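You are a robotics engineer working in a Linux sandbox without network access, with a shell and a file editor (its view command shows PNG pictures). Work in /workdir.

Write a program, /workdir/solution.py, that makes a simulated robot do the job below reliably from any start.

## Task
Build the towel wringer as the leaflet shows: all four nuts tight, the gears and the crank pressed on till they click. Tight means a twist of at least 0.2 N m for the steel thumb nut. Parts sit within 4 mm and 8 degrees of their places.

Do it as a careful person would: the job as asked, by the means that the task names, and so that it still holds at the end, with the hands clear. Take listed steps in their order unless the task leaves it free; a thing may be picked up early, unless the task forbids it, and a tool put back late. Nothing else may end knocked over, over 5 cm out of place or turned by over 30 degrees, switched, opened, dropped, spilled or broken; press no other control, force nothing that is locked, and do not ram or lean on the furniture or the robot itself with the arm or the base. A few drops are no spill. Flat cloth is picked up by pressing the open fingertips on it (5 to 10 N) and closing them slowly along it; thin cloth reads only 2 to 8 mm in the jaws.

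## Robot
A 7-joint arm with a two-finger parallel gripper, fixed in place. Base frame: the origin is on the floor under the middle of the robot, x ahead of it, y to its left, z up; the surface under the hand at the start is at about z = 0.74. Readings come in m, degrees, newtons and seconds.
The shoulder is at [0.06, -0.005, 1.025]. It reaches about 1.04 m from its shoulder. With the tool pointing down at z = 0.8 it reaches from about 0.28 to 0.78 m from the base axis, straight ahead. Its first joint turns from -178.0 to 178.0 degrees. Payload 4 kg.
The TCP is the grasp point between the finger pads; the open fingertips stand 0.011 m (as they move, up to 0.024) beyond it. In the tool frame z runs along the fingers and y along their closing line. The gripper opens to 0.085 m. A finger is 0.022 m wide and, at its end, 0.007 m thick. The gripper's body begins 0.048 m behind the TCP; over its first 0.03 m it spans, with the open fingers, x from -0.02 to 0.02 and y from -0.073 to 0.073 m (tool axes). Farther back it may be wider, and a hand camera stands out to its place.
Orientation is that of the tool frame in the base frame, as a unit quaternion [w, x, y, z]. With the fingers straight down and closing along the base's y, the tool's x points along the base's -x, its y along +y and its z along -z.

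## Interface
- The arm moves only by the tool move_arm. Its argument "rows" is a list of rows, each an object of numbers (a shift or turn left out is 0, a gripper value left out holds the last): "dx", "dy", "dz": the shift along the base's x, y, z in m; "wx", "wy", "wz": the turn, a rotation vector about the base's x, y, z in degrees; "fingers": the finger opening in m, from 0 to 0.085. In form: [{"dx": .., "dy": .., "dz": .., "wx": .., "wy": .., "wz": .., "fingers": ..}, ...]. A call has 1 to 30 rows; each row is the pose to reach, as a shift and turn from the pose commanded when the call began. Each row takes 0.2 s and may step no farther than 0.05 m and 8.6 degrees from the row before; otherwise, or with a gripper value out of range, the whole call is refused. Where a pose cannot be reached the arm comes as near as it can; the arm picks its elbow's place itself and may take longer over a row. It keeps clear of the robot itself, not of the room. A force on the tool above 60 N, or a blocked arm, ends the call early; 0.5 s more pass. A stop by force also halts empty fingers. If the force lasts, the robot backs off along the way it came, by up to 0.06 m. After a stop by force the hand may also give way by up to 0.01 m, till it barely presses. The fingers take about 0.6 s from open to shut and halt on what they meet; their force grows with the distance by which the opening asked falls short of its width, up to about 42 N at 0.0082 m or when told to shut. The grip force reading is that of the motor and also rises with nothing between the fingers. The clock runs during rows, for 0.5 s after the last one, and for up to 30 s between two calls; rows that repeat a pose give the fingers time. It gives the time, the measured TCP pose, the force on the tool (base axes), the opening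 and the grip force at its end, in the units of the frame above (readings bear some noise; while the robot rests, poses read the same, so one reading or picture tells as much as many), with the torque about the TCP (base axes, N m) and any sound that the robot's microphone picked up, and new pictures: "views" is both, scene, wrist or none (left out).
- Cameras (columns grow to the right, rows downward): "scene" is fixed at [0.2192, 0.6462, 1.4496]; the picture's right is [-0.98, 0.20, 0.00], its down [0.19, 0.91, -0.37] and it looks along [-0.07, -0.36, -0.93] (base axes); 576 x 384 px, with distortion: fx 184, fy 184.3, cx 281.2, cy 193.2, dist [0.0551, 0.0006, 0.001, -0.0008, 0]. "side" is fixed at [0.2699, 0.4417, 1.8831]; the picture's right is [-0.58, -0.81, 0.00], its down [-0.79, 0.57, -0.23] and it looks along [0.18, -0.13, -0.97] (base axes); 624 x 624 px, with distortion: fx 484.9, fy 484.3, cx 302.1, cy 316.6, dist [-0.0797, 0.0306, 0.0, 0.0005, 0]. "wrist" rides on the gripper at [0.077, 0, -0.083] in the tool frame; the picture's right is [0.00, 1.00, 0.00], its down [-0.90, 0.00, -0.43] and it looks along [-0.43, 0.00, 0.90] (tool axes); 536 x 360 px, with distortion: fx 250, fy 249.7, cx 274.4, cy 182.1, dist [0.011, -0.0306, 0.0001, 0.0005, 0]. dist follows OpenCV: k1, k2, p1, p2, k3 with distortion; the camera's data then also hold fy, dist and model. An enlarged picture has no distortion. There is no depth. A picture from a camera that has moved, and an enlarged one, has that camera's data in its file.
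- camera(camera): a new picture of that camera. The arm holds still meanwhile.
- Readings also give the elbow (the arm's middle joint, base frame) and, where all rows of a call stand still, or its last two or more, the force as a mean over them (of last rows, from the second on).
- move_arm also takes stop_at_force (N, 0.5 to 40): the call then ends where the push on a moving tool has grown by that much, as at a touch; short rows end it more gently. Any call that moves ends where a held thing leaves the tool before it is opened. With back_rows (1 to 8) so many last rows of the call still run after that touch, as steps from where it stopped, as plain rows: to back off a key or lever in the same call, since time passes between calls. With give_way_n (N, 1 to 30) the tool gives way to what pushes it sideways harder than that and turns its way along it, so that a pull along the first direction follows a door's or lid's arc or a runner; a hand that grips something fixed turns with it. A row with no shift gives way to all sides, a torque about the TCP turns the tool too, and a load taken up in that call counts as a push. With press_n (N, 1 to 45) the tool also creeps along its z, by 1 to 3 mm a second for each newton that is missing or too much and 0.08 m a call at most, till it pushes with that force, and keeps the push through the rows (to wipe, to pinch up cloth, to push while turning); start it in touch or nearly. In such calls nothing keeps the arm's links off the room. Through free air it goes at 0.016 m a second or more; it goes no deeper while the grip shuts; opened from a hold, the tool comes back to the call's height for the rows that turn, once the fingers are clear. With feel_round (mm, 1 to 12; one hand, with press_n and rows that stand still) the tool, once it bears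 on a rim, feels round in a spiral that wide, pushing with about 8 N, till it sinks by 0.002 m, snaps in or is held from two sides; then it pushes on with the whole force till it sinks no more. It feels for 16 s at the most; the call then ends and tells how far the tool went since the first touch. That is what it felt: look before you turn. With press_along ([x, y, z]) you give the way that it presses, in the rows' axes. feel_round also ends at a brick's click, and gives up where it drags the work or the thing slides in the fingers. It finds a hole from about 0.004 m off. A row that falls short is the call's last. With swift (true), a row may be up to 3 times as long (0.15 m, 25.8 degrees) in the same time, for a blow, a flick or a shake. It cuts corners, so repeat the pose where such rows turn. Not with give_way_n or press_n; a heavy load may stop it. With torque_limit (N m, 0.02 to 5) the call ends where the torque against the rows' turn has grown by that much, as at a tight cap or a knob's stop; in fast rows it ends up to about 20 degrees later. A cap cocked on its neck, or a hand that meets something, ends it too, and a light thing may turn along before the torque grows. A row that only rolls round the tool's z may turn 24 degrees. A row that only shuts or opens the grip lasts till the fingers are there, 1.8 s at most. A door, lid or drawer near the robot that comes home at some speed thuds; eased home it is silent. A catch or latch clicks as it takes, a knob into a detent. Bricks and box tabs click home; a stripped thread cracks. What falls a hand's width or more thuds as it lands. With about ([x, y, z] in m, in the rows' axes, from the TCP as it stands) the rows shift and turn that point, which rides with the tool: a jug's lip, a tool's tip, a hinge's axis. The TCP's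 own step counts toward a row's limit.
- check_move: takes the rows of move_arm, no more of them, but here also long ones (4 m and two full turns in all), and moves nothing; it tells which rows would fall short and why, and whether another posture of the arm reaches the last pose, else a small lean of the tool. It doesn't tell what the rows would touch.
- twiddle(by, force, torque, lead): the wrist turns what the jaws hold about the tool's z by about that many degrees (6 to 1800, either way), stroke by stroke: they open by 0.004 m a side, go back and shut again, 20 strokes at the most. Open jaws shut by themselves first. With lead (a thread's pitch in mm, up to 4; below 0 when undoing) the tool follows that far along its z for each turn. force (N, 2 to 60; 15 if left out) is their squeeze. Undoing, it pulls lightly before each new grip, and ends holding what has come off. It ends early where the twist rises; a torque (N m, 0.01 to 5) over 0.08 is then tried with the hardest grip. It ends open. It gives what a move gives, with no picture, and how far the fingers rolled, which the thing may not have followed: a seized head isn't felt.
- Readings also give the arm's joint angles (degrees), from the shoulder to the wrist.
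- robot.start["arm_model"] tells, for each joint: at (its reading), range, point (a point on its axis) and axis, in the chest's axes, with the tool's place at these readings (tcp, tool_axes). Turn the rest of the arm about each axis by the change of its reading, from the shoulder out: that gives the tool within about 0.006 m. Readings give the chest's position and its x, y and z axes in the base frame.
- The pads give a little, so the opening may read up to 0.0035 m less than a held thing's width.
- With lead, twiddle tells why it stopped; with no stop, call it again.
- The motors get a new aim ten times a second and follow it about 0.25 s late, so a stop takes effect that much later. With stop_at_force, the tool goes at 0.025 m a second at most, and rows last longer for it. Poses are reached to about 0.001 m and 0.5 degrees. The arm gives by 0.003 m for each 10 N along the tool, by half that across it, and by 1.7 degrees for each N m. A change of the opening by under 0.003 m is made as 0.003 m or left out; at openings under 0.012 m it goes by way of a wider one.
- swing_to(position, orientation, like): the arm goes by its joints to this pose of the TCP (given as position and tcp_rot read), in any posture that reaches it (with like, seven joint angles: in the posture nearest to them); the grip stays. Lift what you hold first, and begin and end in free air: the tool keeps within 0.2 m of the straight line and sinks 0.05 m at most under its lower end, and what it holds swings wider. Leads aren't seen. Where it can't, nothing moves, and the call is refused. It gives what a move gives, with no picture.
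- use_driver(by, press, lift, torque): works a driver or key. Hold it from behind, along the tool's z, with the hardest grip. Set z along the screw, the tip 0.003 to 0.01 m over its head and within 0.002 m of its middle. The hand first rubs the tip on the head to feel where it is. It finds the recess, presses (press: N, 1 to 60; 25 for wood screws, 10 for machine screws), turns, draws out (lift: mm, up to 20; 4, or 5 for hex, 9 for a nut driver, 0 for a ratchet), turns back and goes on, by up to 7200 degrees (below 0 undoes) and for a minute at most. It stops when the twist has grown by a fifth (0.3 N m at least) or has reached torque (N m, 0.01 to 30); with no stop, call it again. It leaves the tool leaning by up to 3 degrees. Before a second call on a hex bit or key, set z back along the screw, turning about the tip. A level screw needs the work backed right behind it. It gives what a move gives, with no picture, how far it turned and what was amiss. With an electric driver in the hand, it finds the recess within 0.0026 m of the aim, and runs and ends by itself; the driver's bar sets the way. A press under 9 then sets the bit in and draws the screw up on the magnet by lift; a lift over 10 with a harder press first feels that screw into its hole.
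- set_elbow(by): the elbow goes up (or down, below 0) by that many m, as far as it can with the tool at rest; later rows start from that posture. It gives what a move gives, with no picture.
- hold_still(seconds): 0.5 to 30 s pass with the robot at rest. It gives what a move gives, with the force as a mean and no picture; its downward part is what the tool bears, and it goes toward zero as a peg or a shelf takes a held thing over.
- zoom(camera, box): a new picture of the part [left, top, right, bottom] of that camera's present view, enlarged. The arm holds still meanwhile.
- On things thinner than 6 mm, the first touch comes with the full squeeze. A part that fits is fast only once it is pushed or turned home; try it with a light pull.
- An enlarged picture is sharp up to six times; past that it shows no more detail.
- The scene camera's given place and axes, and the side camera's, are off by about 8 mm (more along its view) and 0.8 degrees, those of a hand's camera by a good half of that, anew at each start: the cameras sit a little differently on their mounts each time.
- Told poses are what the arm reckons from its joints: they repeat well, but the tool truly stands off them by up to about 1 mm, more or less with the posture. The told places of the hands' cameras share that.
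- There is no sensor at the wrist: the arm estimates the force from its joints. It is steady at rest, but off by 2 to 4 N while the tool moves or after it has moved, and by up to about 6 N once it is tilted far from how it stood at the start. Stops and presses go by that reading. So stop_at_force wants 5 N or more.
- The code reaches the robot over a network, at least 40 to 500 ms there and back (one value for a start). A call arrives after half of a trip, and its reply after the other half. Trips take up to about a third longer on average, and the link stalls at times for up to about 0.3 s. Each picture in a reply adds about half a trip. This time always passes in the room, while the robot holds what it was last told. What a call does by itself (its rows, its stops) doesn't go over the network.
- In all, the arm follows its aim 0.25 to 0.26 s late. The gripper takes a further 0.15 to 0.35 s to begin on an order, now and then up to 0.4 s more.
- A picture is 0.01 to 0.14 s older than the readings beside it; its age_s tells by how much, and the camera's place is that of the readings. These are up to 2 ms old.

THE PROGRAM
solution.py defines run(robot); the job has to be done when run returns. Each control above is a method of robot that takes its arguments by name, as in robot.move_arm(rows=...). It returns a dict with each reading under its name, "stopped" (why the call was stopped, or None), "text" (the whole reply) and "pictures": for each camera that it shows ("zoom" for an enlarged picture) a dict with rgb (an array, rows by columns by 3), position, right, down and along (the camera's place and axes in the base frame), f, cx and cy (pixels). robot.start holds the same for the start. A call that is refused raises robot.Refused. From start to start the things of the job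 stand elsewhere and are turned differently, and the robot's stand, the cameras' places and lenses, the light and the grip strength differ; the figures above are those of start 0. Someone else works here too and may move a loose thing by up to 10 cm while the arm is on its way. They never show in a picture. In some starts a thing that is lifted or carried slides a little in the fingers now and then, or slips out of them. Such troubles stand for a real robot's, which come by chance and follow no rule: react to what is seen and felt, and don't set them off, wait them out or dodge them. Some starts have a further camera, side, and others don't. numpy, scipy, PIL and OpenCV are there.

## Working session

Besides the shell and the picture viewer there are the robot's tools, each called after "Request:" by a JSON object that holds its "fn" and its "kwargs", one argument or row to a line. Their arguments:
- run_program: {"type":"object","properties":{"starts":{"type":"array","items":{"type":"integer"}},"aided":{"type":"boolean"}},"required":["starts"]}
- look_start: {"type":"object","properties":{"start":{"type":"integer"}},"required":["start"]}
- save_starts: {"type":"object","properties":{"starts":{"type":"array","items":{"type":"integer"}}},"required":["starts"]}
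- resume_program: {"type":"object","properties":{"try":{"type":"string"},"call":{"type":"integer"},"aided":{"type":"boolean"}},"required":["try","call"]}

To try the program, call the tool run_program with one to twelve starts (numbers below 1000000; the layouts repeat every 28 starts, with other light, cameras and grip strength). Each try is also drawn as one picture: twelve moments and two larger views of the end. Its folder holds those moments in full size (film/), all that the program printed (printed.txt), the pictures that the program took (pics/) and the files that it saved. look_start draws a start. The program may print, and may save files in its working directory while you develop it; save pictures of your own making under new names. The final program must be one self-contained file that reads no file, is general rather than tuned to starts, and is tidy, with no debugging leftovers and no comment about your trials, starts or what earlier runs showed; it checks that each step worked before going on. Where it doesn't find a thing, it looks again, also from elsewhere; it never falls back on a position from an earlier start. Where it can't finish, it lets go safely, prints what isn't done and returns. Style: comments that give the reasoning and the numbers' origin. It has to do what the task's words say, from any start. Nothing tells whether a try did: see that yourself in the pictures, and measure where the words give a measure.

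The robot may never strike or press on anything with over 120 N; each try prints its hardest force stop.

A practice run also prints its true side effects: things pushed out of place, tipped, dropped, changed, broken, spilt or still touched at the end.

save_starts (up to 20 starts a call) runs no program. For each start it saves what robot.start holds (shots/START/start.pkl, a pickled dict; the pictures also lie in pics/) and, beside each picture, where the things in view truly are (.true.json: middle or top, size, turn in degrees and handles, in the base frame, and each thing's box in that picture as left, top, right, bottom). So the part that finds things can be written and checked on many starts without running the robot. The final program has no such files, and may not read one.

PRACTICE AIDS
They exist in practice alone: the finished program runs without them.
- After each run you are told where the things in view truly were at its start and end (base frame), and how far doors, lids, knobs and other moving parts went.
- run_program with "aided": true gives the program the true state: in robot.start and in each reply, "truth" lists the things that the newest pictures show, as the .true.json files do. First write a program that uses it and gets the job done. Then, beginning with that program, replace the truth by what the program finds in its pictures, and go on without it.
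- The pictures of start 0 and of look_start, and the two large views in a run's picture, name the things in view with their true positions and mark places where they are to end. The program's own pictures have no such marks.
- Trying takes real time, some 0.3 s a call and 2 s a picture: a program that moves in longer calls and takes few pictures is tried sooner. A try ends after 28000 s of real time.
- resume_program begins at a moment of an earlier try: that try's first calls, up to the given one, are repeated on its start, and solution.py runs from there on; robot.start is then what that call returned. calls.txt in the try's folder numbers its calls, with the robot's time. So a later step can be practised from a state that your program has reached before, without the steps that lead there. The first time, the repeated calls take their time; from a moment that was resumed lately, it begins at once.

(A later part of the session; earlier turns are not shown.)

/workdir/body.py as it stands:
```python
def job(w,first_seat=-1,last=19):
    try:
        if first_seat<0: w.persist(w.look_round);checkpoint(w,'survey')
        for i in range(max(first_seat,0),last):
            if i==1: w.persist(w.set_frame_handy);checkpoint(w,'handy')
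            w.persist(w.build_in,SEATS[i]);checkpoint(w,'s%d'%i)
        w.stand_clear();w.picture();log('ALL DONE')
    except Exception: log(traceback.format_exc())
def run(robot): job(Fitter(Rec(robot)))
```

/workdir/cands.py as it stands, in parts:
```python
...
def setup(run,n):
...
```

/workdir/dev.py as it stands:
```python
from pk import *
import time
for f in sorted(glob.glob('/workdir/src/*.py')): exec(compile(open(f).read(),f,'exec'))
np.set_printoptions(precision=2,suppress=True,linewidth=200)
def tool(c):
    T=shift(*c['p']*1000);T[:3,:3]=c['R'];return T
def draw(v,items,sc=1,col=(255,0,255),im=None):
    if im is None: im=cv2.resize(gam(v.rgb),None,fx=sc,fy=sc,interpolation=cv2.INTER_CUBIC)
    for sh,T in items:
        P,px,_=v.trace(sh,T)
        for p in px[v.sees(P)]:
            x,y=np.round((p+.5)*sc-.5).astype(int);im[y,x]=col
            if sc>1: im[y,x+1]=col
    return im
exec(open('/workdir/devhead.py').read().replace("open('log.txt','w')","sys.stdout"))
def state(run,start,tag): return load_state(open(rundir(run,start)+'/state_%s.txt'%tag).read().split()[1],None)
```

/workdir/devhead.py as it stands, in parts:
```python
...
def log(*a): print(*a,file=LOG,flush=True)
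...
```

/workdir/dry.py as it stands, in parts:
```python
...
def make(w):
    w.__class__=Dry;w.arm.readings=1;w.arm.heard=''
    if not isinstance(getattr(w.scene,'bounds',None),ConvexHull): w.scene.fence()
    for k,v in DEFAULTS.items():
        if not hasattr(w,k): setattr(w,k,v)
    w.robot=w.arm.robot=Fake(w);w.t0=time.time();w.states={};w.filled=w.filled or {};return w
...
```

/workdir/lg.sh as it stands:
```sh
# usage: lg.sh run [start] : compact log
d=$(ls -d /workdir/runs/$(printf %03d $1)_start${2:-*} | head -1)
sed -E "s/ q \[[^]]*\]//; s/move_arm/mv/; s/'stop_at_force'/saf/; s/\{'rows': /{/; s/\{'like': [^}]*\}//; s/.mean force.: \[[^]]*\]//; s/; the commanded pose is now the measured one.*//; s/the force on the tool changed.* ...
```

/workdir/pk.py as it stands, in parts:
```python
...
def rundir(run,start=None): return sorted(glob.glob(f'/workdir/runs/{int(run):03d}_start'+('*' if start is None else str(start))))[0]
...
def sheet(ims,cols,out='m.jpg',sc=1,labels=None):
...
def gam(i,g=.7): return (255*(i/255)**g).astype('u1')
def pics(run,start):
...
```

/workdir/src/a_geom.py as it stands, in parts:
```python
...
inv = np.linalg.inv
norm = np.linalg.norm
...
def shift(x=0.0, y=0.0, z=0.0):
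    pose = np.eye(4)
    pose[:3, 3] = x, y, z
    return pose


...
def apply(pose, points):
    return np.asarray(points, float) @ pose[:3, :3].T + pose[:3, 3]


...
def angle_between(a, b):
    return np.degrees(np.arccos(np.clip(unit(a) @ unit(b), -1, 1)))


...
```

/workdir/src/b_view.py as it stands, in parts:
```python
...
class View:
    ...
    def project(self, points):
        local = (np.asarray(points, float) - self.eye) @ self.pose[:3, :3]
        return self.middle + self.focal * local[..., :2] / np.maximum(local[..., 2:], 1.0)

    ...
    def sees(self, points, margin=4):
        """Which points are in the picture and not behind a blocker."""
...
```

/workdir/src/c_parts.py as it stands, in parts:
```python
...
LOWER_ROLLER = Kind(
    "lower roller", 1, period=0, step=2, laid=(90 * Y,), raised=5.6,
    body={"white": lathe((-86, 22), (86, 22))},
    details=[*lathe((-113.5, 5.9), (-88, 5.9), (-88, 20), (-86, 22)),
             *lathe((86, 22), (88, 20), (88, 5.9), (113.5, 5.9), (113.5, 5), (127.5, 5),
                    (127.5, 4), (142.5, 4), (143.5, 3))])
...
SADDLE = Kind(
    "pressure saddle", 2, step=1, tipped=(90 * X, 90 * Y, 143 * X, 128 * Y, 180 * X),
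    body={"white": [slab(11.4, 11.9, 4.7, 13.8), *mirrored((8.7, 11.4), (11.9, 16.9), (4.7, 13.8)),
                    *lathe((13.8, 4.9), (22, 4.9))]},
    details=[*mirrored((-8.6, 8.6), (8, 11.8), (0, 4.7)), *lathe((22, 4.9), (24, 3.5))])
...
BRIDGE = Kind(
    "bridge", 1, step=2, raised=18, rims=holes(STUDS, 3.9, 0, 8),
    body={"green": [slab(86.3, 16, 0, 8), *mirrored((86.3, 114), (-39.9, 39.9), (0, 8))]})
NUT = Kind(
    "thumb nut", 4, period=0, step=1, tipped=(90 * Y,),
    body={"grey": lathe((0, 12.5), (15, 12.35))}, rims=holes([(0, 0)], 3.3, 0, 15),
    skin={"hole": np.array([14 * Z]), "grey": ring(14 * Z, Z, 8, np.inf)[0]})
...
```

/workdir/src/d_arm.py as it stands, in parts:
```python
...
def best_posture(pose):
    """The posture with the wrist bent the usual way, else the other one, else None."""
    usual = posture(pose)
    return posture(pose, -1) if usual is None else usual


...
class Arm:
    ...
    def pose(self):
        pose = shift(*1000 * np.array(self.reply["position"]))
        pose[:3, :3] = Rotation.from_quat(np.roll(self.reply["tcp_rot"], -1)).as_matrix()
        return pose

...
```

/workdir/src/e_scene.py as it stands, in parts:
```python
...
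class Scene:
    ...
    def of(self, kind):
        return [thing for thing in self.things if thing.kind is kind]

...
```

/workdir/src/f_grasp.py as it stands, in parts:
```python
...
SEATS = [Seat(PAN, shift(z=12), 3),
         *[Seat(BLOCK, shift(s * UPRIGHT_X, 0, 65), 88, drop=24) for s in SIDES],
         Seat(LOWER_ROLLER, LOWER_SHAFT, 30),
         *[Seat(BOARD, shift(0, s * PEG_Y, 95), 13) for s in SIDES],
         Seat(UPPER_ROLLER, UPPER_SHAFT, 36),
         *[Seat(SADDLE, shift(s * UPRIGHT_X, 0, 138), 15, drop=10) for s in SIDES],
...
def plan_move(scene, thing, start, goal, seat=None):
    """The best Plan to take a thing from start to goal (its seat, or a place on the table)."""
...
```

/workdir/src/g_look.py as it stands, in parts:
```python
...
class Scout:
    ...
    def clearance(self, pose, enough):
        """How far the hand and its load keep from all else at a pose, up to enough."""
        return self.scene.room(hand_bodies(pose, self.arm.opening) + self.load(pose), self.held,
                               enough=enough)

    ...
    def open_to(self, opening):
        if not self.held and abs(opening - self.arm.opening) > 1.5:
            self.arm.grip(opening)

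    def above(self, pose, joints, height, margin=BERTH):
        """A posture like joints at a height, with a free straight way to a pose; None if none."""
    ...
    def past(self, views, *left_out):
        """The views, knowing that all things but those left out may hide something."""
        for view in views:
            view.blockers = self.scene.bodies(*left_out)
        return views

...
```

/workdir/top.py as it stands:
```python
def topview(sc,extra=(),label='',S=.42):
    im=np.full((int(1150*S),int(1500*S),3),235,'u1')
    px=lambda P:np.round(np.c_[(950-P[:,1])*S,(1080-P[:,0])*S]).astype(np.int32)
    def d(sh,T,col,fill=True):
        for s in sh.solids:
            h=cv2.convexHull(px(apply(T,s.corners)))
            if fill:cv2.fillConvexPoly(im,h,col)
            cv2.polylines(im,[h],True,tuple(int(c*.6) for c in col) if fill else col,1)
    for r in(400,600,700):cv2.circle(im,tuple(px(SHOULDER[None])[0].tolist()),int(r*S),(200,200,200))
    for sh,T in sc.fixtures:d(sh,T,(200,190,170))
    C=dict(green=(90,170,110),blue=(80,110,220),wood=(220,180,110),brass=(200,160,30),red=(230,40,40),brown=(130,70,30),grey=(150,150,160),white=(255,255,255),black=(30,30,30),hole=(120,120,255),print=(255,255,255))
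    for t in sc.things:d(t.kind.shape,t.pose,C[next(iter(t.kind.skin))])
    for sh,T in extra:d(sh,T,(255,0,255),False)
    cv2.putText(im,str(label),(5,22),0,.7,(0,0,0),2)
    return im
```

```bash
cd /workdir && W=170 sh lg.sh 31 30 | sed -n '580,608p'; cat > t.py <<'E'
exec(open('dev.py').read())
P=pics(31,30)
ids=[82,116,117,118,119,120,130,131,132,133,134,135]
for i in ids:
    print(i,[(t['name'],t['centre'],t['yaw'],t['tilt']) for t in P[i]['truth'] if ('upper' in t['name'] or 'frame' in t['name'] or 'saddle' in t['name'] and i>125)])
sheet([gam(P[i]['rgb']) for i in ids],3,labels=ids,sc=536/P[82]['rgb'].shape[1])
E
python t.py
```

```text
route 1 250.0
 #337 mv {3} t 732.6 [366.6 485.8 991. ] F [-1.1, -0.9, -0.3] w 36.8 0.0 
 #338 swing_to t 737.0 [771.6 290.3 989.7] F [-1.6, 1.9, 1.3] w 36.8 0.1 
 #339 mv {13, saf: 15} t 744.8 [771.1 290.4 816.6] F [-1.2, 1.8, 1.3] w 36.8 0.0 
 #340 zoom pic 127
close_up pressure saddle [780. 329.55 740.31] [-0.16 1.79 0. ] [ 0. 0. -0.16] 0.74 0.80
 #341 mv {3, saf: 15} t 747.0 [773.7 302.1 799.7] F [-1.6, 1.0, 0.6] w 36.8 0.1 
 #342 mv {10, saf: 7} t 749.6 [777.5 318.4 768.8] F [-0.1, 0.9, 2.4] w 36.8 0.1 
feel [ 4.03 17.03 -30.31] left 0.1
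 #343 zoom pic 128
close_up pressure saddle [779.89 329.66 740.31] [-0.11 0.11 0. ] [ 0. -0. 0.09] 0.71 0.62
 #344 mv {1} t 751.0 [777.4 318.6 769.6] F [-0.5, 1.2, 2.3] w 22.7 36.3 {}
gripped pressure saddle 22.700000000000003 [-0.02 -0.11 0.93]
 #345 mv {5, saf: 20} t 752.7 [777.6 318. 777.4] F [-0.1, 2.0, 1.3] w 22.7 36.2 
feel [0. 0. 8.] left -0.5
 #346 mv {4, saf: 15} t 754.7 [777.8 318.6 807.7] F [0.2, 1.5, 1.4] w 22.7 35.2 
 #347 zoom pic 129
hold [-0.2 -0.2 0.1] [-0.1 0.2 -0. ] 0.66 [-0.8 -0.2 -0. ] [ -0.1 -10.6 0. ] 0.67 
route 1 280.0
 #348 mv {12} t 758.6 [ 752.7 312.1 1020.7] F [-0.9, 1.6, -1.3] w 22.7 35.4 
 #349 swing_to t 765.6 [ 207.4 607.8 1020.7] F [-0.8, 2.0, 0.2] w 22.7 36.2 
 #350 mv {6, saf: 15} t 769.1 [208.1 606.5 952.1] F [0.0, 1.9, 1.2] w 22.7 36.1 
 #351 mv {3, saf: 15} t 770.6 [207.1 607.8 941.3] F [-0.6, -2.1, 10.3] w 22.7 36.2 
 #352 zoom pic 130
hold [ 0.3 0. -0.2] [0. 0.3 0.1] 0.66 [ 0.3 -0. 2. ] [0. 2. 0.] 0.64 
frame [-0.67 -1.04] [-0.12] 0.63 202
 #353 mv {2, saf: 15} t 772.7 [206.9 607.6 941.1] F [0.0, -2.6, 20.8] w 22.7 36.2 
 #354 zoom pic 131
hold [ 0.1 0. -0.1] [0. 0.3 0.1] 0.65 [-0.3 -0.1 -0. ] [ 0. -6.9 0. ] 0.61 
82 [('wringer frame', [0.291, 0.551, 0.841], -40.0, 0), ('upper roller', [0.058, 0.702, 0.768], -147.0, 90)]
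116 [('wringer frame', [0.291, 0.551, 0.841], -40.0, 0), ('upper roller', [0.294, 0.548, 0.914], -147.0, 90)]
117 [('wringer frame', [0.291, 0.551, 0.841], -40.0, 0), ('upper roller', [0.294, 0.548, 0.914], -147.0, 90)]
118 [('wringer frame', [0.291, 0.551, 0.841], -40.0, 0), ('upper roller', [0.293, 0.55, 0.908], -101.0, 89)]
119 [('wringer frame', [0.291, 0.551, 0.841], -40.0, 0), ('upper roller', [0.293, 0.55, 0.908], -101.0, 89)]
120 [('wringer frame', [0.291, 0.551, 0.841], -40.0, 0), ('upper roller', [0.294, 0.549, 0.88], 130.0, 100)]
130 [('wringer frame', [0.291, 0.551, 0.841], -40.0, 0), ('pressure saddle', [0.367, 0.486, 0.887], -40.0, 4), ('pressure saddle', [0.215, 0.618, 0.924], 140.0, 1), ('upper roller', [0.294, 0.549, 0.88], 128.0, 100)]
131 [('wringer frame', [0.291, 0.551, 0.841], -40.0, 0), ('pressure saddle', [0.367, 0.486, 0.887], -40.0, 4), ('pressure saddle', [0.215, 0.618, 0.924], 140.0, 1), ('upper roller', [0.294, 0.549, 0.88], 128.0, 100)]
132 [('wringer frame', [0.291, 0.551, 0.841], -40.0, 0), ('pressure saddle', [0.367, 0.486, 0.888], -40.0, 5), ('pressure saddle', [0.215, 0.616, 0.935], 139.0, 0), ('upper roller', [0.293, 0.549, 0.88], 127.0, 100)]
133 [('wringer frame', [0.291, 0.551, 0.841], -40.0, 0), ('pressure saddle', [0.367, 0.486, 0.888], -40.0, 5), ('pressure saddle', [0.215, 0.616, 0.928], 139.0, 0), ('upper roller', [0.293, 0.549, 0.88], 127.0, 100)]
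134 [('wringer frame', [0.291, 0.551, 0.841], -40.0, 0), ('pressure saddle', [0.367, 0.487, 0.89], -40.0, 1), ('pressure saddle', [0.219, 0.612, 0.898], 138.0, 15), ('upper roller', [0.294, 0.548, 0.866], 49.0, 90)]
135 [('wringer frame', [0.291, 0.551, 0.841], -40.0, 0), ('pressure saddle', [0.367, 0.487, 0.89], -40.0, 1), ('pressure saddle', [0.219, 0.612, 0.898], 138.0, 15), ('upper roller', [0.294, 0.548, 0.866], 49.0, 90)]
```

View /workdir/m.jpg

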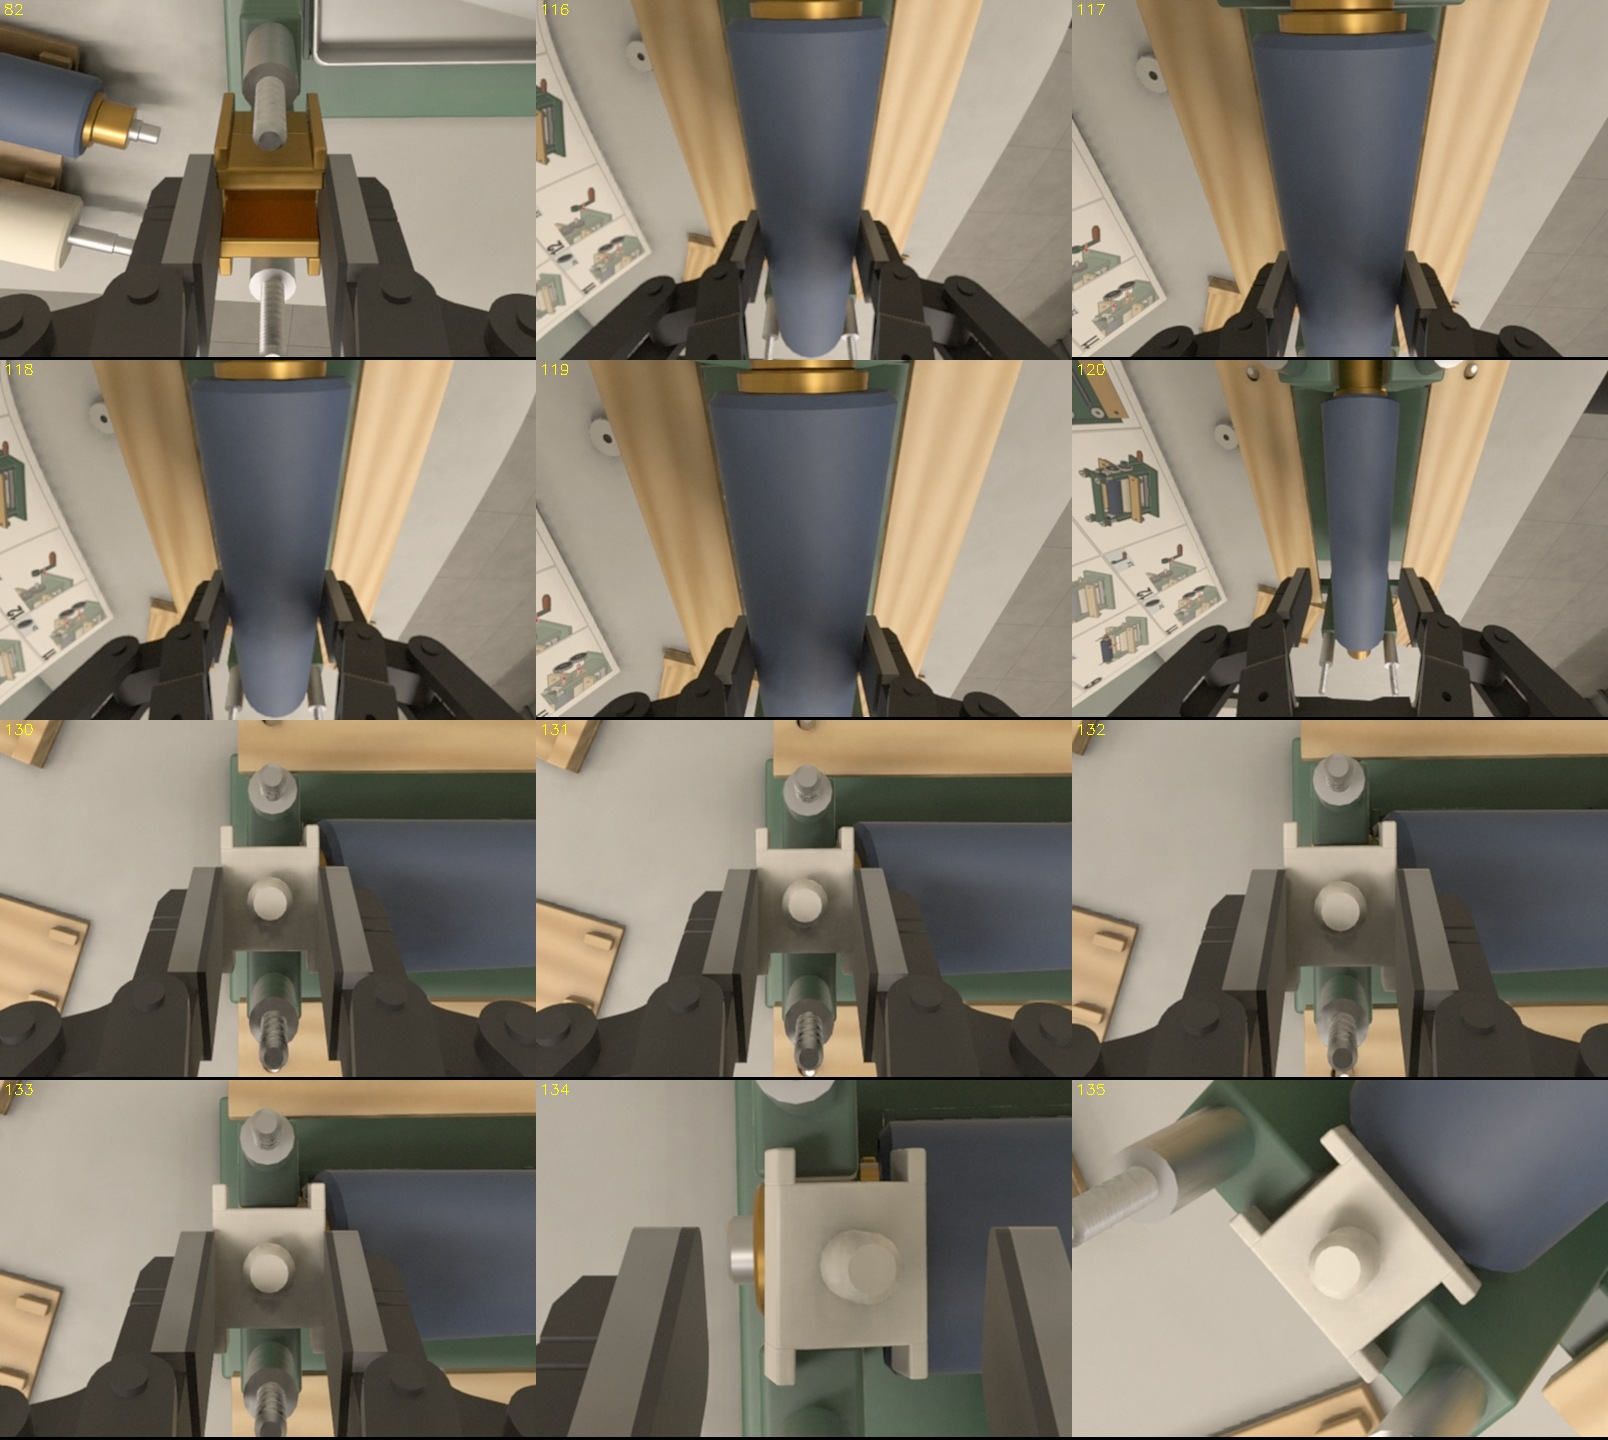

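```bash
cd /workdir && cat > insp.py <<'E'
import sys,glob,re,collections
R=collections.defaultdict(list)
for d in sorted(sum([glob.glob('runs/%03d_start*'%int(r)) for r in sys.argv[1:]],[])):
    cur=[]
    for l in open(d+'/log.txt'):
        if l.startswith('slid to'): cur=[]
        m=re.match(r'close_up (.*?) \[(.*?)\] \[(.*?)\] \[(.*?)\] (\S+) (\S+)$',l)
        if m: cur.append((m[1],'%s(%.1f)'%(m[5][1:],sum(float(x)**2 for x in m[3].split())**.5)))
        if re.match(r'== checkpoint s\d',l) and cur: R[cur[0][0]].append('>'.join(c[1] for c in cur));cur=[]
for k,v in R.items(): print(k,' '.join(v))
E
python insp.py 29 30 31; grep -h "^frame \[" runs/031_*/log.txt runs/030*/log.txt | awk '{print $(NF-1), $NF}' | sort -n | head -40 | paste - - - - - - - - - -
```

```text
drip pan .50(2.5) .60(1.4) .53(1.9) .50(2.1) .59(1.5) .57(2.4) .53(3.0) .60(1.8) .55(1.9) .54(2.2) .52(2.5)
bearing block .77(0.5) .75(0.3) .82(1.2) .77(0.3) .76(0.4) .79(0.6) .79(1.4) .77(0.9) .80(1.3) .77(0.2) .72(0.6) .82(0.8) .81(1.7) .72(1.9) .44(1.4) .73(1.7) .75(1.1) .75(1.2) .75(0.9)
lower roller .86(0.8) .87(0.5) .85(0.4) .80(1.6) .86(1.1) .85(0.3) .78(0.5) .81(1.2) .82(0.9)
feed board .88(0.2) .81(0.7) .81(0.5) .81(0.7) .86(0.5) .87(0.3) .84(0.2) .86(1.1) .80(0.5) .82(0.4) .82(1.2) .82(0.6) .82(0.9) .83(0.2) .88(0.4) .83(0.6)
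upper roller .72(0.8) .71(0.4) .69(0.7) .36(2.9) .68(1.0) .70(1.1)
pressure saddle .65(0.5) .66(0.2) .74(0.7) .73(0.4) .77(0.5) .76(0.3) .67(1.8) .24(1.0)>.30(0.8) .74(1.1) .62(0.9) .73(0.4)
spring .79(1.5) .79(1.5) .78(1.4) .80(1.0) .77(2.7) .71(1.6) .71(2.8) .72(1.6) .66(1.6) .74(1.9)
bridge .80(0.7) .80(2.5) .85(1.0) .64(0.6)
gear .43(0.5) .35(1.3) .41(0.5) .38(0.8) .45(0.8) .44(1.6) .28(0.4)>.36(1.2) .36(0.8)
crank .80(1.3) .72(0.8) .77(0.7) .75(0.7)
0.21 121	0.23 7	0.29 10	0.29 47	0.30 14	0.30 45	0.31 25	0.31 71	0.34 53	0.34 80
0.35 82	0.36 177	0.36 45	0.38 201	0.39 20	0.39 36	0.40 38	0.41 47	0.41 87	0.41 98
0.42 101	0.42 103	0.42 111	0.44 84	0.45 104	0.45 116	0.45 244	0.45 45	0.45 93	0.46 103
0.46 111	0.46 243	0.46 36	0.46 39	0.46 63	0.46 89	0.46 89	0.46 91	0.47 101	0.47 102
```

```bash
cd /workdir && sed -n '744,752p' runs/031_start30/log.txt | cut -c1-250; cat > t.py <<'E'
exec(open('dry.py').read())
w=make(state(31,30,'s10'))
sc=w.scene;seat=SEATS[11]
plan=plan_move(sc,sc.of(BRIDGE)[0],sc.of(BRIDGE)[0].pose,sc.frame.pose@seat.pose,seat)
goal=plan.pick.pose@plan.pick.tool@shift(z=-55)
print(w.clearance(w.arm.aim,30),w.arm.opening)
w.open_to(46)
print(w.clearance(w.arm.aim,30))
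for h in sc.table+np.arange(70,440,30):
    print(h,w.above(w.arm.aim,w.arm.joints,h),w.above(goal,best_posture(goal),h))
print([round(w.clearance(shift(z=k)@w.arm.aim,30),1) for k in range(0,60,4)])
E
python t.py
```

```text
  #428 move_arm {'rows': 1} t 918.7 [218.3 615.2 928.6] F [4.5, 3.9, 2.2] w 25.0 0.1 q [47, 76, -104, 65, 87, 98, 175]  {'mean force': [2.91, 2.73, 2.06]}
  #429 move_arm {'rows': 4, 'stop_at_force': 15} t 921.9 [215.2 612.5 972.2] F [0.9, 0.4, 0.6] w 25.6 0.0 q [49, 74, -109, 62, 89, 104, 175]  
  #430 zoom pic 149
close_up spring [214.77 617.21 890.79] [ 0.27  0.18 -1.52] [-0.38  0.49 -0.  ] 0.72 0.84
== checkpoint s10 call 430 real 1106
take bridge 1.1 [600.8  454.53 762.31] [ 2.68  0.   19.2 ] [-0.17  0.   -0.98] 14.0 0
  #431 move_arm {'rows': 1} t 924.0 [215.1 612.6 972.9] F [0.7, 0.4, 0.3] w 45.4 0.0 q [49, 74, -109, 61, 89, 104, 176]  {'mean force': [0.71, 0.4, 0.35]}
TROUBLE there is no free way
take bridge 1.1 [600.8  454.53 762.31] [-2.68  0.   19.2 ] [ 0.17  0.   -0.98] 14.0 0
3.556852290562105 25.6
3.041765182800532
810.3089765699499 None [ 34.69  69.12   0.    27.91 -10.06  83.34 -87.28]
840.3089765699499 None [ 34.69  68.84   0.    26.97 -10.04  84.55 -87.49]
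870.3089765699499 None [ 34.69  68.26   0.    22.79 -10.    89.23 -88.32]
900.3089765699499 None [ 34.69  68.67   0.    16.39 -10.04  95.13 -89.36]
930.3089765699499 None [ 34.69  65.47   0.    18.07 -10.06  96.63 -89.63]
960.3089765699499 None [ 34.69  60.95   0.    22.52 -10.06  96.7  -89.64]
990.3089765699499 None [ 34.69  54.31   0.    31.19 -10.03  94.69 -89.28]
1020.3089765699499 None [ 34.69  55.55   0.    23.06 -10.2  101.48 -90.51]
1050.30897656995 None [ 34.69  46.09   0.    36.92 -10.07  97.15 -89.72]
1080.30897656995 None [ 34.69  47.46   0.    28.62 -10.3  103.97 -90.97]
1110.30897656995 None [ 34.69  35.51   0.    45.78 -10.12  98.84 -90.03]
1140.30897656995 None [ 34.69  36.79   0.    37.88 -10.37 105.36 -91.23]
1170.30897656995 None None
[np.float64(3.0), np.float64(6.3), np.float64(10.2), np.float64(14.1), np.float64(18.0), np.float64(22.0), np.float64(25.9), np.float64(29.8), 30, 30, 30, 30, 30, 30, 30]
```

```bash
cd /workdir && for s in 30 45; do W=170 sh lg.sh 31 $s | grep -n -B14 -A22 "^hold.*-11\..*SLID" | grep -E "hold|pic|take|slid|FELT|gripped"; done; cat > t.py <<'E'
exec(open('dev.py').read())
import re
ims=[];lab=[]
for n in (30,45):
    P=pics(31,n);L=open(rundir(31,n)+'/log.txt').read().split('\n')
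    k=[i for i,l in enumerate(L) if 'SLID' in l][0];i=int(L[k-1].split()[-1])
    for j in (i-1,i,i+1):
        print(n,j,[(t['centre'],t['tilt']) for t in P[j]['truth'] if t['name']=='spring'],P[j]['p'],P[j]['R'][:,2]);ims.append(gam(P[j]['rgb']));lab.append((n,j))
sheet(ims,3,labels=lab,sc=.6)
E
python t.py
```

```text
699-gripped spring 16.6 [-1.29 -0.45 0.17]
703- #407 zoom pic 144
704-hold [ 0.6 -0. 0.2] [-0.1 -0.1 0. ] 0.51 [-0.3 -0. -0. ] [ 0. -8.2 0. ] 0.56 
710- #412 zoom pic 145
711:hold [ 0.3 -0.1 0.1] [ 0. 0.2 -0. ] 0.53 [-0.1 0. 2. ] [ -0. -11. -0.] 0.61 SLID
714- #414 zoom pic 146
715-hold [-0.1 -0.1 -0. ] [ 0. 0.1 -0. ] 0.64 [-0.4 -0.2 -0. ] [-0. 9.1 -0. ] 0.50 
720-slid to 16.4 of -1.5
724- #419 zoom pic 147
725-hold [-2.2 0.2 -0.4] [ 0.1 0. -0. ] 0.47 [-0.7 -0.4 2.8] [ -0. -30.6 -0. ] 0.51 
728- #421 zoom pic 148
729-hold [-2. -0.4 -0.4] [-0.1 -0. 0. ] 0.47 [-0.7 -0.1 2.7] [ 0. -30.9 -0. ] 0.48 
619- #366 zoom pic 127
624- #369 zoom pic 128
627-gripped spring 17.7 [-0.53 0.52 0.2 ]
631- #373 zoom pic 129
632:hold [ 0.1 -0.1 0. ] [-0. -0.3 0. ] 0.49 [-0.1 -0.1 1.6] [ 0.1 -11.2 0. ] 0.65 SLID
638- #378 zoom pic 130
639-hold [-0.1 -0.1 -0. ] [ 0.1 0.2 -0. ] 0.63 [-0.4 0.1 -0. ] [ 0.1 9.4 -0. ] 0.57 
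642- #380 zoom pic 131
643-hold [-0.4 -0. -0. ] [ 0.1 0.3 -0. ] 0.63 [-0.4 -0.1 2.9] [ 0.1 -9.2 0. ] 0.55 
649-slid to 9.3 of -1.5
651-FELT to -2.3
652-slid to -2.3 of -1.5
30 144 [] [0.31 0.26 0.81] [-0.2  -0.16 -0.97]
30 145 [] [0.21 0.61 0.95] [ 0.2   0.16 -0.97]
30 146 [] [0.21 0.61 0.95] [ 0.01  0.2  -0.98]
45 128 [] [ 0.38 -0.06  0.77] [ 0.    0.26 -0.97]
45 129 [] [ 0.38 -0.06  0.81] [ 0.    0.26 -0.97]
45 130 [] [0.53 0.18 0.95] [-0.05  0.04 -1.  ]
```

View /workdir/m.jpg

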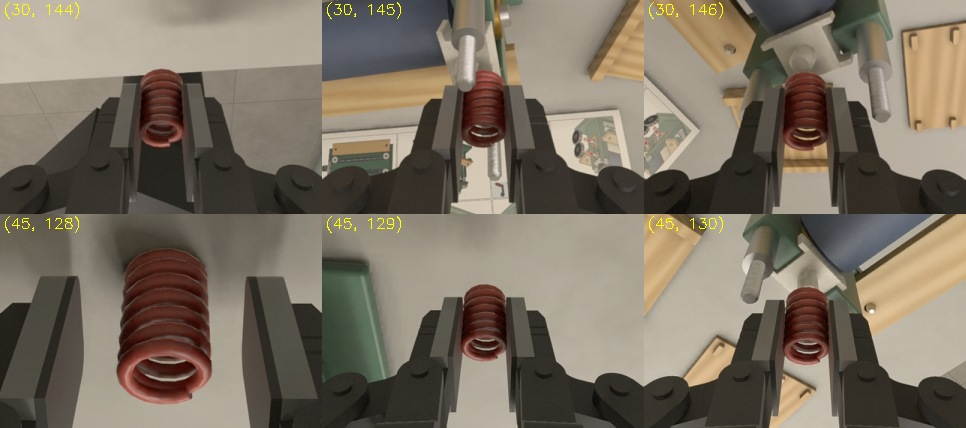

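```bash
cd /workdir && cat holds.py; K=spring python holds.py 31 30 45 3 25 2>&1 | cut -c1-200
```

```text
exec(open('/workdir/dev.py').read())
import re
def vecs(l): return [np.array(x.split(),float) for x in re.findall(r'\[([^]]*)\]',l)]
def replay(run,start,names=None,keep=None):
    global log
    P=pics(run,start);w=state(run,start,'survey');L=open(rundir(run,start)+'/log.txt').read().split('\n');ps=[];out=[]
    w.past=lambda v,*a:v;old=log;log=lambda *a:out.append(a)
    def measure(ps):
        class A: pose=tool(P[ps[0]]);opening=P[ps[0]]['width']*1000;reply={'grasp_force':35}
        w.arm=A;it=iter(ps)
        def picture(*a):
            v=View(P[next(it)],w.mount,w.white);v.hand=hand_bodies(A.pose,A.opening)[:1];return v
        w.picture=picture;out.clear()
        try: vs=w.measure_hold()
        except Trouble as e: vs=None
        return out[0] if out else None,vs
    for l in L:
        if l.startswith('take '):
            name=re.match(r'take ([a-z ]+) ',l)[1];v=vecs(l);k=NAMED[name]
            g=min(GRASPS[k],key=lambda g:norm(g.pose[:3,3]-v[1])+20*norm(g.pose[:3,2]-v[2]))
            gs=[h for h in GRASPS[k] if norm(h.pose[:3,2:]-g.pose[:3,2:])<1e-6]
        if l.startswith('gripped '): off=vecs(l)[0];fresh=True
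        m=re.search(r' pic (\d+)',l)
        if m: ps.append(int(m[1]));continue
        if l.startswith('hold ') and (not names or name in names):
            def setup(g): w.held=Thing(k,np.eye(4));w.grasp=g;w.hold=w.gripped=shift(*off*(1,0,1))@inv(g.pose)
            if fresh:
                def sup(g):
                    setup(g);c=P[ps[0]];v=View(c,w.mount,w.white);v.hand=hand_bodies(tool(c),c['width']*1000)[:1]
                    return fit([v],k.shape,tool(c)@w.hold,(1,1,3,.3,.3,.3),(3,2,1))[1]
                setup(max(gs,key=sup));fresh=False;g0=w.gripped
            t0=time.time();o,vs=measure(ps);c=P[ps[0]];T=tool(c)
            cen=apply(T@w.hold,k.shape.centre);cz=apply(T@w.hold,k.shape.corners)[:,2]
            t=min(c['truth'] or [],key=lambda t:norm(np.array(t['centre'])*1000-cen),default=None)
            err='' if t is None or norm(np.array(t['centre'])*1000-cen)>30 else 'err %s span %.0f'%(np.round(cen-np.array(t['centre'])*1000,1),np.ptp(cz)-1000*np.ptp(t['foot_top_z']))
            print(start,c['call'],name[:9],*(o[1:] if o else ()),err,'%.1fs'%(time.time()-t0))
            if keep is not None: keep.append((c['call'],vs,k,T@w.hold))
        ps=[]
    log=old
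if sys.argv[0].endswith('holds.py'):
    for s in sys.argv[2:]: replay(int(sys.argv[1]),int(s),os.environ.get('K','').split(',') if os.environ.get('K') else None)
30 381 spring [-0.5 -0.3 -0. ] [ 0.  -0.4  0. ] 0.60 [-0.4 -0.3  4.7] [  0.1 -16.6   0. ] 0.60  err [-1.6 -0.6 -0.1] span -2 0.2s
30 386 spring [-0.8  0.1  0. ] [ 0.1 -0.5 -0. ] 0.62 [-0.4  0.2  3.8] [ -0.  -16.1  -0. ] 0.55  err [-0.3 -1.7  0.1] span -2 0.2s
30 388 spring [-0.4 -0.3  0. ] [-0.  -0.6  0. ] 0.60 [-0.4 -0.4  4.1] [ -0.1 -15.8  -0. ] 0.55  err [-1.1 -1.4  0.2] span -2 0.2s
30 407 spring [-0.2  0.2 -0. ] [ 0.  -0.   0.1] 0.51 [-0.3 -0.  -0. ] [ 0.  21.8  0. ] 0.56  err [-1.5 -2.3  0.5] span 3 0.2s
30 412 spring [-0.1  0.3 -0. ] [ 0.  -0.2  0. ] 0.54 [-0.1  0.1  2. ] [-0.  18.9 -0. ] 0.61  err [1.5 1.5 1.1] span 3 0.2s
30 414 spring [-0.3  0.1 -0.1] [ 0.  -0.2  0. ] 0.52 [ 0.1 -0.   1.8] [ 0.  19.2  0. ] 0.64 SLID err [-0.6  1.8 -1.5] span -2 0.2s
30 419 spring [0.1 0.1 0. ] [ 0. -0. -0.] 0.66 [-0.5 -0.2 -0. ] [-0.   8.4 -0. ] 0.54  err [-0.   1.3 -1.6] span -3 0.2s
30 421 spring [0.2 0.1 0. ] [ 0. -0. -0.] 0.65 [-0.5 -0.2 -0. ] [-0.   8.4 -0. ] 0.53  err [-0.   1.2 -0.6] span -3 0.2s
45 348 spring [-0.2  0.1  0. ] [ 0.  -0.7  0. ] 0.61 [-0.7  0.2  2.2] [-0.   1.5 -0. ] 0.61  err [0.2 0.4 0.1] span -2 0.2s
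45 353 spring [-0.3  0.2  0. ] [ 0.  -0.5 -0. ] 0.67 [0.1 0.2 5.5] [  0.  -19.7   0. ] 0.58  err [ 0.1  0.3 -0.4] span -2 0.2s
45 355 spring [ 0.3  0.  -0. ] [ 0.  -0.6 -0. ] 0.67 [0.1 0.1 6.2] [  0.1 -19.8   0. ] 0.60  err [0.7 0.5 0.5] span -3 0.2s
45 373 spring [-1.1 -0.1 -0.3] [-0.  -0.1 -0. ] 0.58 [-0.1 -0.1  1.6] [ 0.1 18.9  0. ] 0.65  err [0.9 1.  0.9] span 3 0.2s
45 378 spring [-1.2 -0.1 -0.1] [-0.1 -0.2 -0.1] 0.54 [-0.  -0.2  1.9] [ 0.1 19.7  0. ] 0.62 SLID err [ 0.5  0.4 -1.5] span -6 0.2s
45 380 spring [-0.3  0.1 -0. ] [ 0.1  0.  -0. ] 0.63 [-0.7  0.2 -0. ] [ 0.1  8.7 -0. ] 0.59  err [ 0.1  1.  -1.4] span -6 0.2s
3 450 spring [-0.2 -0.2  0. ] [ 0.1 -0.6  0. ] 0.61 [ 0.4 -0.1  0. ] [ 0.1 -8.4  0. ] 0.65  err [1.1 0.7 0.6] span -2 0.2s
3 455 spring [-0.7 -0.2  0. ] [ 0.1 -0.5  0. ] 0.64 [-0.8 -0.   3.6] [  0.  -13.5   0. ] 0.57  err [0.1 1.4 0.7] span -2 0.2s
3 457 spring [-1.  -0.1  0. ] [ 0.1 -0.5  0. ] 0.63 [-0.4 -0.   2.7] [  0.  -14.3   0. ] 0.58  err [-0.2  1.4  0.5] span -3 0.2s
3 476 spring [ 0.8 -0.3 -0.2] [-0.  -0.5 -0. ] 0.68 [-0.5 -0.2  2.6] [ 0.1 -1.1  0. ] 0.67  err [0.8 1.3 0.6] span -2 0.2s
3 481 spring [ 1.2  0.1 -0.3] [ 0.1 -0.5  0. ] 0.63 [-1.   0.1 15.8] [ -0.  -17.3  -0. ] 0.65  err [0.1 1.5 0.1] span -2 0.2s
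3 483 spring [ 1.5  0.  -0.4] [ 0.1 -0.4  0. ] 0.62 [0.1 0.  2.3] [-0.1 -1.5 -0. ] 0.67  err [0.9 2.  0.3] span -2 0.2s
25 363 spring [ 0.  -0.1  0. ] [ 0.1 -0.4  0. ] 0.60 [-0.2 -0.1  3.5] [  0.  -13.4   0. ] 0.59  err [0.7 0.2 0.4] span -2 0.2s
25 368 spring [ 0.3  0.2 -0. ] [ 0.1 -0.2 -0. ] 0.60 [-0.4  0.1  4.3] [ -0.1 -14.9  -0. ] 0.56  err [ 0.4 -0.9  0.1] span -2 0.2s
25 370 spring [ 0.2 -0.2 -0. ] [ 0.2 -0.1 -0. ] 0.59 [-0.3  0.1  3.6] [ -0.  -14.4  -0. ] 0.55  err [ 0.8 -0.6 -0.5] span -3 0.2s
25 388 spring [-0.2  0.1 -0. ] [-0.  -0.3 -0. ] 0.58 [-0.2  0.1  2.1] [  0.  -11.9   0. ] 0.55  err [-0.6 -0.8  0. ] span -2 0.2s
25 393 spring [-0.6  0.   0. ] [ 0.  -0.2  0. ] 0.57 [ 0.5 -0.1  0. ] [  0.  -14.2   0. ] 0.52  err [-0.4 -0.4 -0.2] span -2 0.2s
25 395 spring [-0.2 -0.2  0. ] [ 0.1 -0.   0. ] 0.54 [-0.1  0.4  4. ] [ -0.  -21.2  -0. ] 0.57  err [-0.3 -0.5 -0.1] span -2 0.2s
```

```bash
cd /workdir && cat > t.py <<'E'
exec(open('dev.py').read())
for run,n in ((31,30),(31,45),(31,3),(31,25),(30,6)):
    P=pics(run,n)
    for p in P:
        if p['width']<.019:
            t=min(p['truth'],key=lambda t:norm(np.array(t['centre'])-p['p']))
            if 'spring' in t['name']: print(n,p['call'],t['name'],t['tilt'],'lean %.0f'%angle_between(p['R'][:,2],-Z),'w %.1f'%(p['width']*1e3),apply(inv(tool(p)),np.array(t['centre'])*1e3).round(1))
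E
python t.py
```

```text
30 381 coil spring 0 lean 0 w 17.6 [ 0.4 -0.6 21.8]
30 386 coil spring 1 lean 1 w 17.6 [ 0.1  0.1 22. ]
30 388 coil spring 1 lean 1 w 17.6 [ 0.4  0.5 22.1]
30 407 coil spring 0 lean 15 w 16.6 [ 1.2 -0.6 21.2]
30 412 coil spring 0 lean 15 w 16.6 [ 0.9  0.1 21.9]
30 414 coil spring 6 lean 12 w 16.6 [ 0.8 -0.1 21.4]
30 419 coil spring 6 lean 11 w 16.6 [ 0.2  0.3 21.4]
30 421 coil spring 6 lean 11 w 16.6 [ 0.3  0.4 22.4]
45 348 coil spring 0 lean 0 w 17.7 [-0.3  0.5 21.2]
45 353 coil spring 1 lean 1 w 17.7 [-0.5  0.3 20.7]
45 355 coil spring 1 lean 1 w 17.7 [-0.6  0.  21.6]
45 373 coil spring 0 lean 15 w 17.7 [-0.4  0.8 22.1]
45 378 coil spring 12 lean 4 w 17.7 [-0.6  0.5 21.9]
45 380 coil spring 11 lean 4 w 17.7 [-0.2  0.7 21.9]
3 450 coil spring 0 lean 0 w 17.6 [ 0.5  0.8 22.5]
3 455 coil spring 1 lean 1 w 16.8 [-0.8  1.2 22.6]
3 457 coil spring 1 lean 1 w 16.8 [-0.9  1.3 22.4]
3 476 coil spring 0 lean 15 w 16.8 [ 0.7  1.  22.3]
3 481 coil spring 0 lean 16 w 16.8 [-0.3  1.3 21.4]
3 483 coil spring 0 lean 15 w 16.8 [-0.8  1.4 21.3]
25 363 coil spring 0 lean 0 w 18.0 [-0.9 -0.1 21.3]
25 368 coil spring 0 lean 0 w 18.0 [-0.4 -0.6 21. ]
25 370 coil spring 0 lean 0 w 18.0 [-0.9 -0.6 20.4]
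25 388 coil spring 0 lean 0 w 16.8 [-1.  -0.3 21.3]
25 393 coil spring 0 lean 0 w 16.8 [-0.3 -0.5 21.1]
25 395 coil spring 0 lean 0 w 16.8 [ 0.1 -0.7 21.2]
6 121 coil spring 0 lean 0 w 17.9 [-1.3 -0.1 21.3]
6 434 coil spring 0 lean 0 w 16.8 [-0.6 -0.2 21.6]
6 439 coil spring 0 lean 0 w 16.8 [-0.3 -0.3 21.1]
6 441 coil spring 0 lean 0 w 16.8 [-0.3 -0.3 21.4]
6 459 coil spring 0 lean 15 w 17.6 [-0.4  0.6 21.7]
6 464 coil spring 4 lean 11 w 17.6 [-0.5  0.6 22.1]
6 466 coil spring 4 lean 11 w 17.6 [-0.8  0.5 22.2]
```

```bash
cd /workdir && cat > t.py <<'E'
exec(open('cands.py').read())
for run,n in [(31,33),(31,43),(31,30),(31,45),(26,0),(26,1),(26,4),(27,6),(27,9),(27,12),(28,17),(28,21),(28,22),(28,24)]:
    w,r,views=setup(run,n);out=[]
    for kind in (SADDLE,LOWER_ROLLER,NUT):
        H=[]
        for t in w.scene.of(kind)[:1]:
            for v in w.past(views,t):
                pts=apply(t.pose,list(kind.skin.values())[-1]);c,rw=v.project(pts[v.sees(pts)]).round().astype(int).T
                rgb=np.log(cv2.GaussianBlur(v.rgb/v.white,(0,0),.7)+.02)[rw,c]
                H+=list(np.c_[rgb[:,::2]-rgb[:,1:2],rgb.mean(1)])
        out+=[np.median(H,0),np.std(H,0)[:2]]
    print(n,w.white,*out)
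E
python t.py
```

```text
33 [101. 102.  86.] [0.03 0.01 0.47] [0.   0.02] [ 0.05 -0.03  0.65] [0.01 0.03] [0.02 0.05 0.22] [0.01 0.05]
43 [128. 120. 102.] [-0.   -0.01  0.39] [0.01 0.02] [ 0.01 -0.04  0.59] [0.02 0.03] [-0.    0.01  0.13] [0.09 0.09]
30 [111. 104.  85.] [0.02 0.05 0.48] [0.01 0.01] [0.02 0.02 0.71] [0.01 0.02] [-0.    0.12  0.56] [0.02 0.06]
45 [128. 120. 101.] [0.   0.01 0.2 ] [0.01 0.02] [ 0.02 -0.03  0.48] [0.01 0.03] [-0.01  0.07  0.15] [0.01 0.04]
0 [117. 114. 100.] [0.01 0.   0.4 ] [0.   0.01] [ 0.02 -0.04  0.61] [0.01 0.03] [-0.01  0.08  0.51] [0.01 0.05]
1 [152. 141. 121.] [ 0.01 -0.01  0.18] [0.01 0.01] [ 0.   -0.03  0.42] [0.02 0.03] [-0.    0.01 -0.01] [0.02 0.05]
4 [114. 114. 102.] [ 0.01 -0.01  0.29] [0.   0.01] [ 0.02 -0.04  0.62] [0.01 0.03] [0.   0.02 0.13] [0.01 0.06]
6 [115. 112.  94.] [0.04 0.01 0.45] [0.01 0.02] [ 0.05 -0.02  0.73] [0.02 0.03] [0.04 0.   0.15] [0.01 0.03]
9 [111. 117.  94.] [0.09 0.05 0.52] [0.   0.02] [0.09 0.01 0.7 ] [0.02 0.04] [0.08 0.06 0.27] [0.01 0.04]
12 [141. 127. 100.] [-0.02  0.07  0.41] [0.01 0.02] [-0.05  0.08  0.63] [0.04 0.05] [-0.05  0.16  0.58] [0.04 0.08]
17 [137.  94.  67.] [-0.02  0.02  0.35] [0.03 0.05] [-0.02 -0.01  0.64] [0.06 0.04] [-0.02  0.08  0.25] [0.02 0.05]
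21 [146. 136. 113.] [0.  0.  0.4] [0.01 0.02] [-0.01 -0.02  0.5 ] [0.04 0.05] [-0.04  0.1   0.54] [0.03 0.06]
22 [123. 112.  96.] [-0.    0.    0.45] [0.01 0.02] [ 0.02 -0.04  0.55] [0.01 0.02] [-0.01  0.01 -0.12] [0.01 0.03]
24 [138. 132. 116.] [ 0.01 -0.01  0.29] [0.01 0.02] [ 0.02 -0.04  0.55] [0.02 0.03] [-0.01  0.01  0.04] [0.01 0.03]
```

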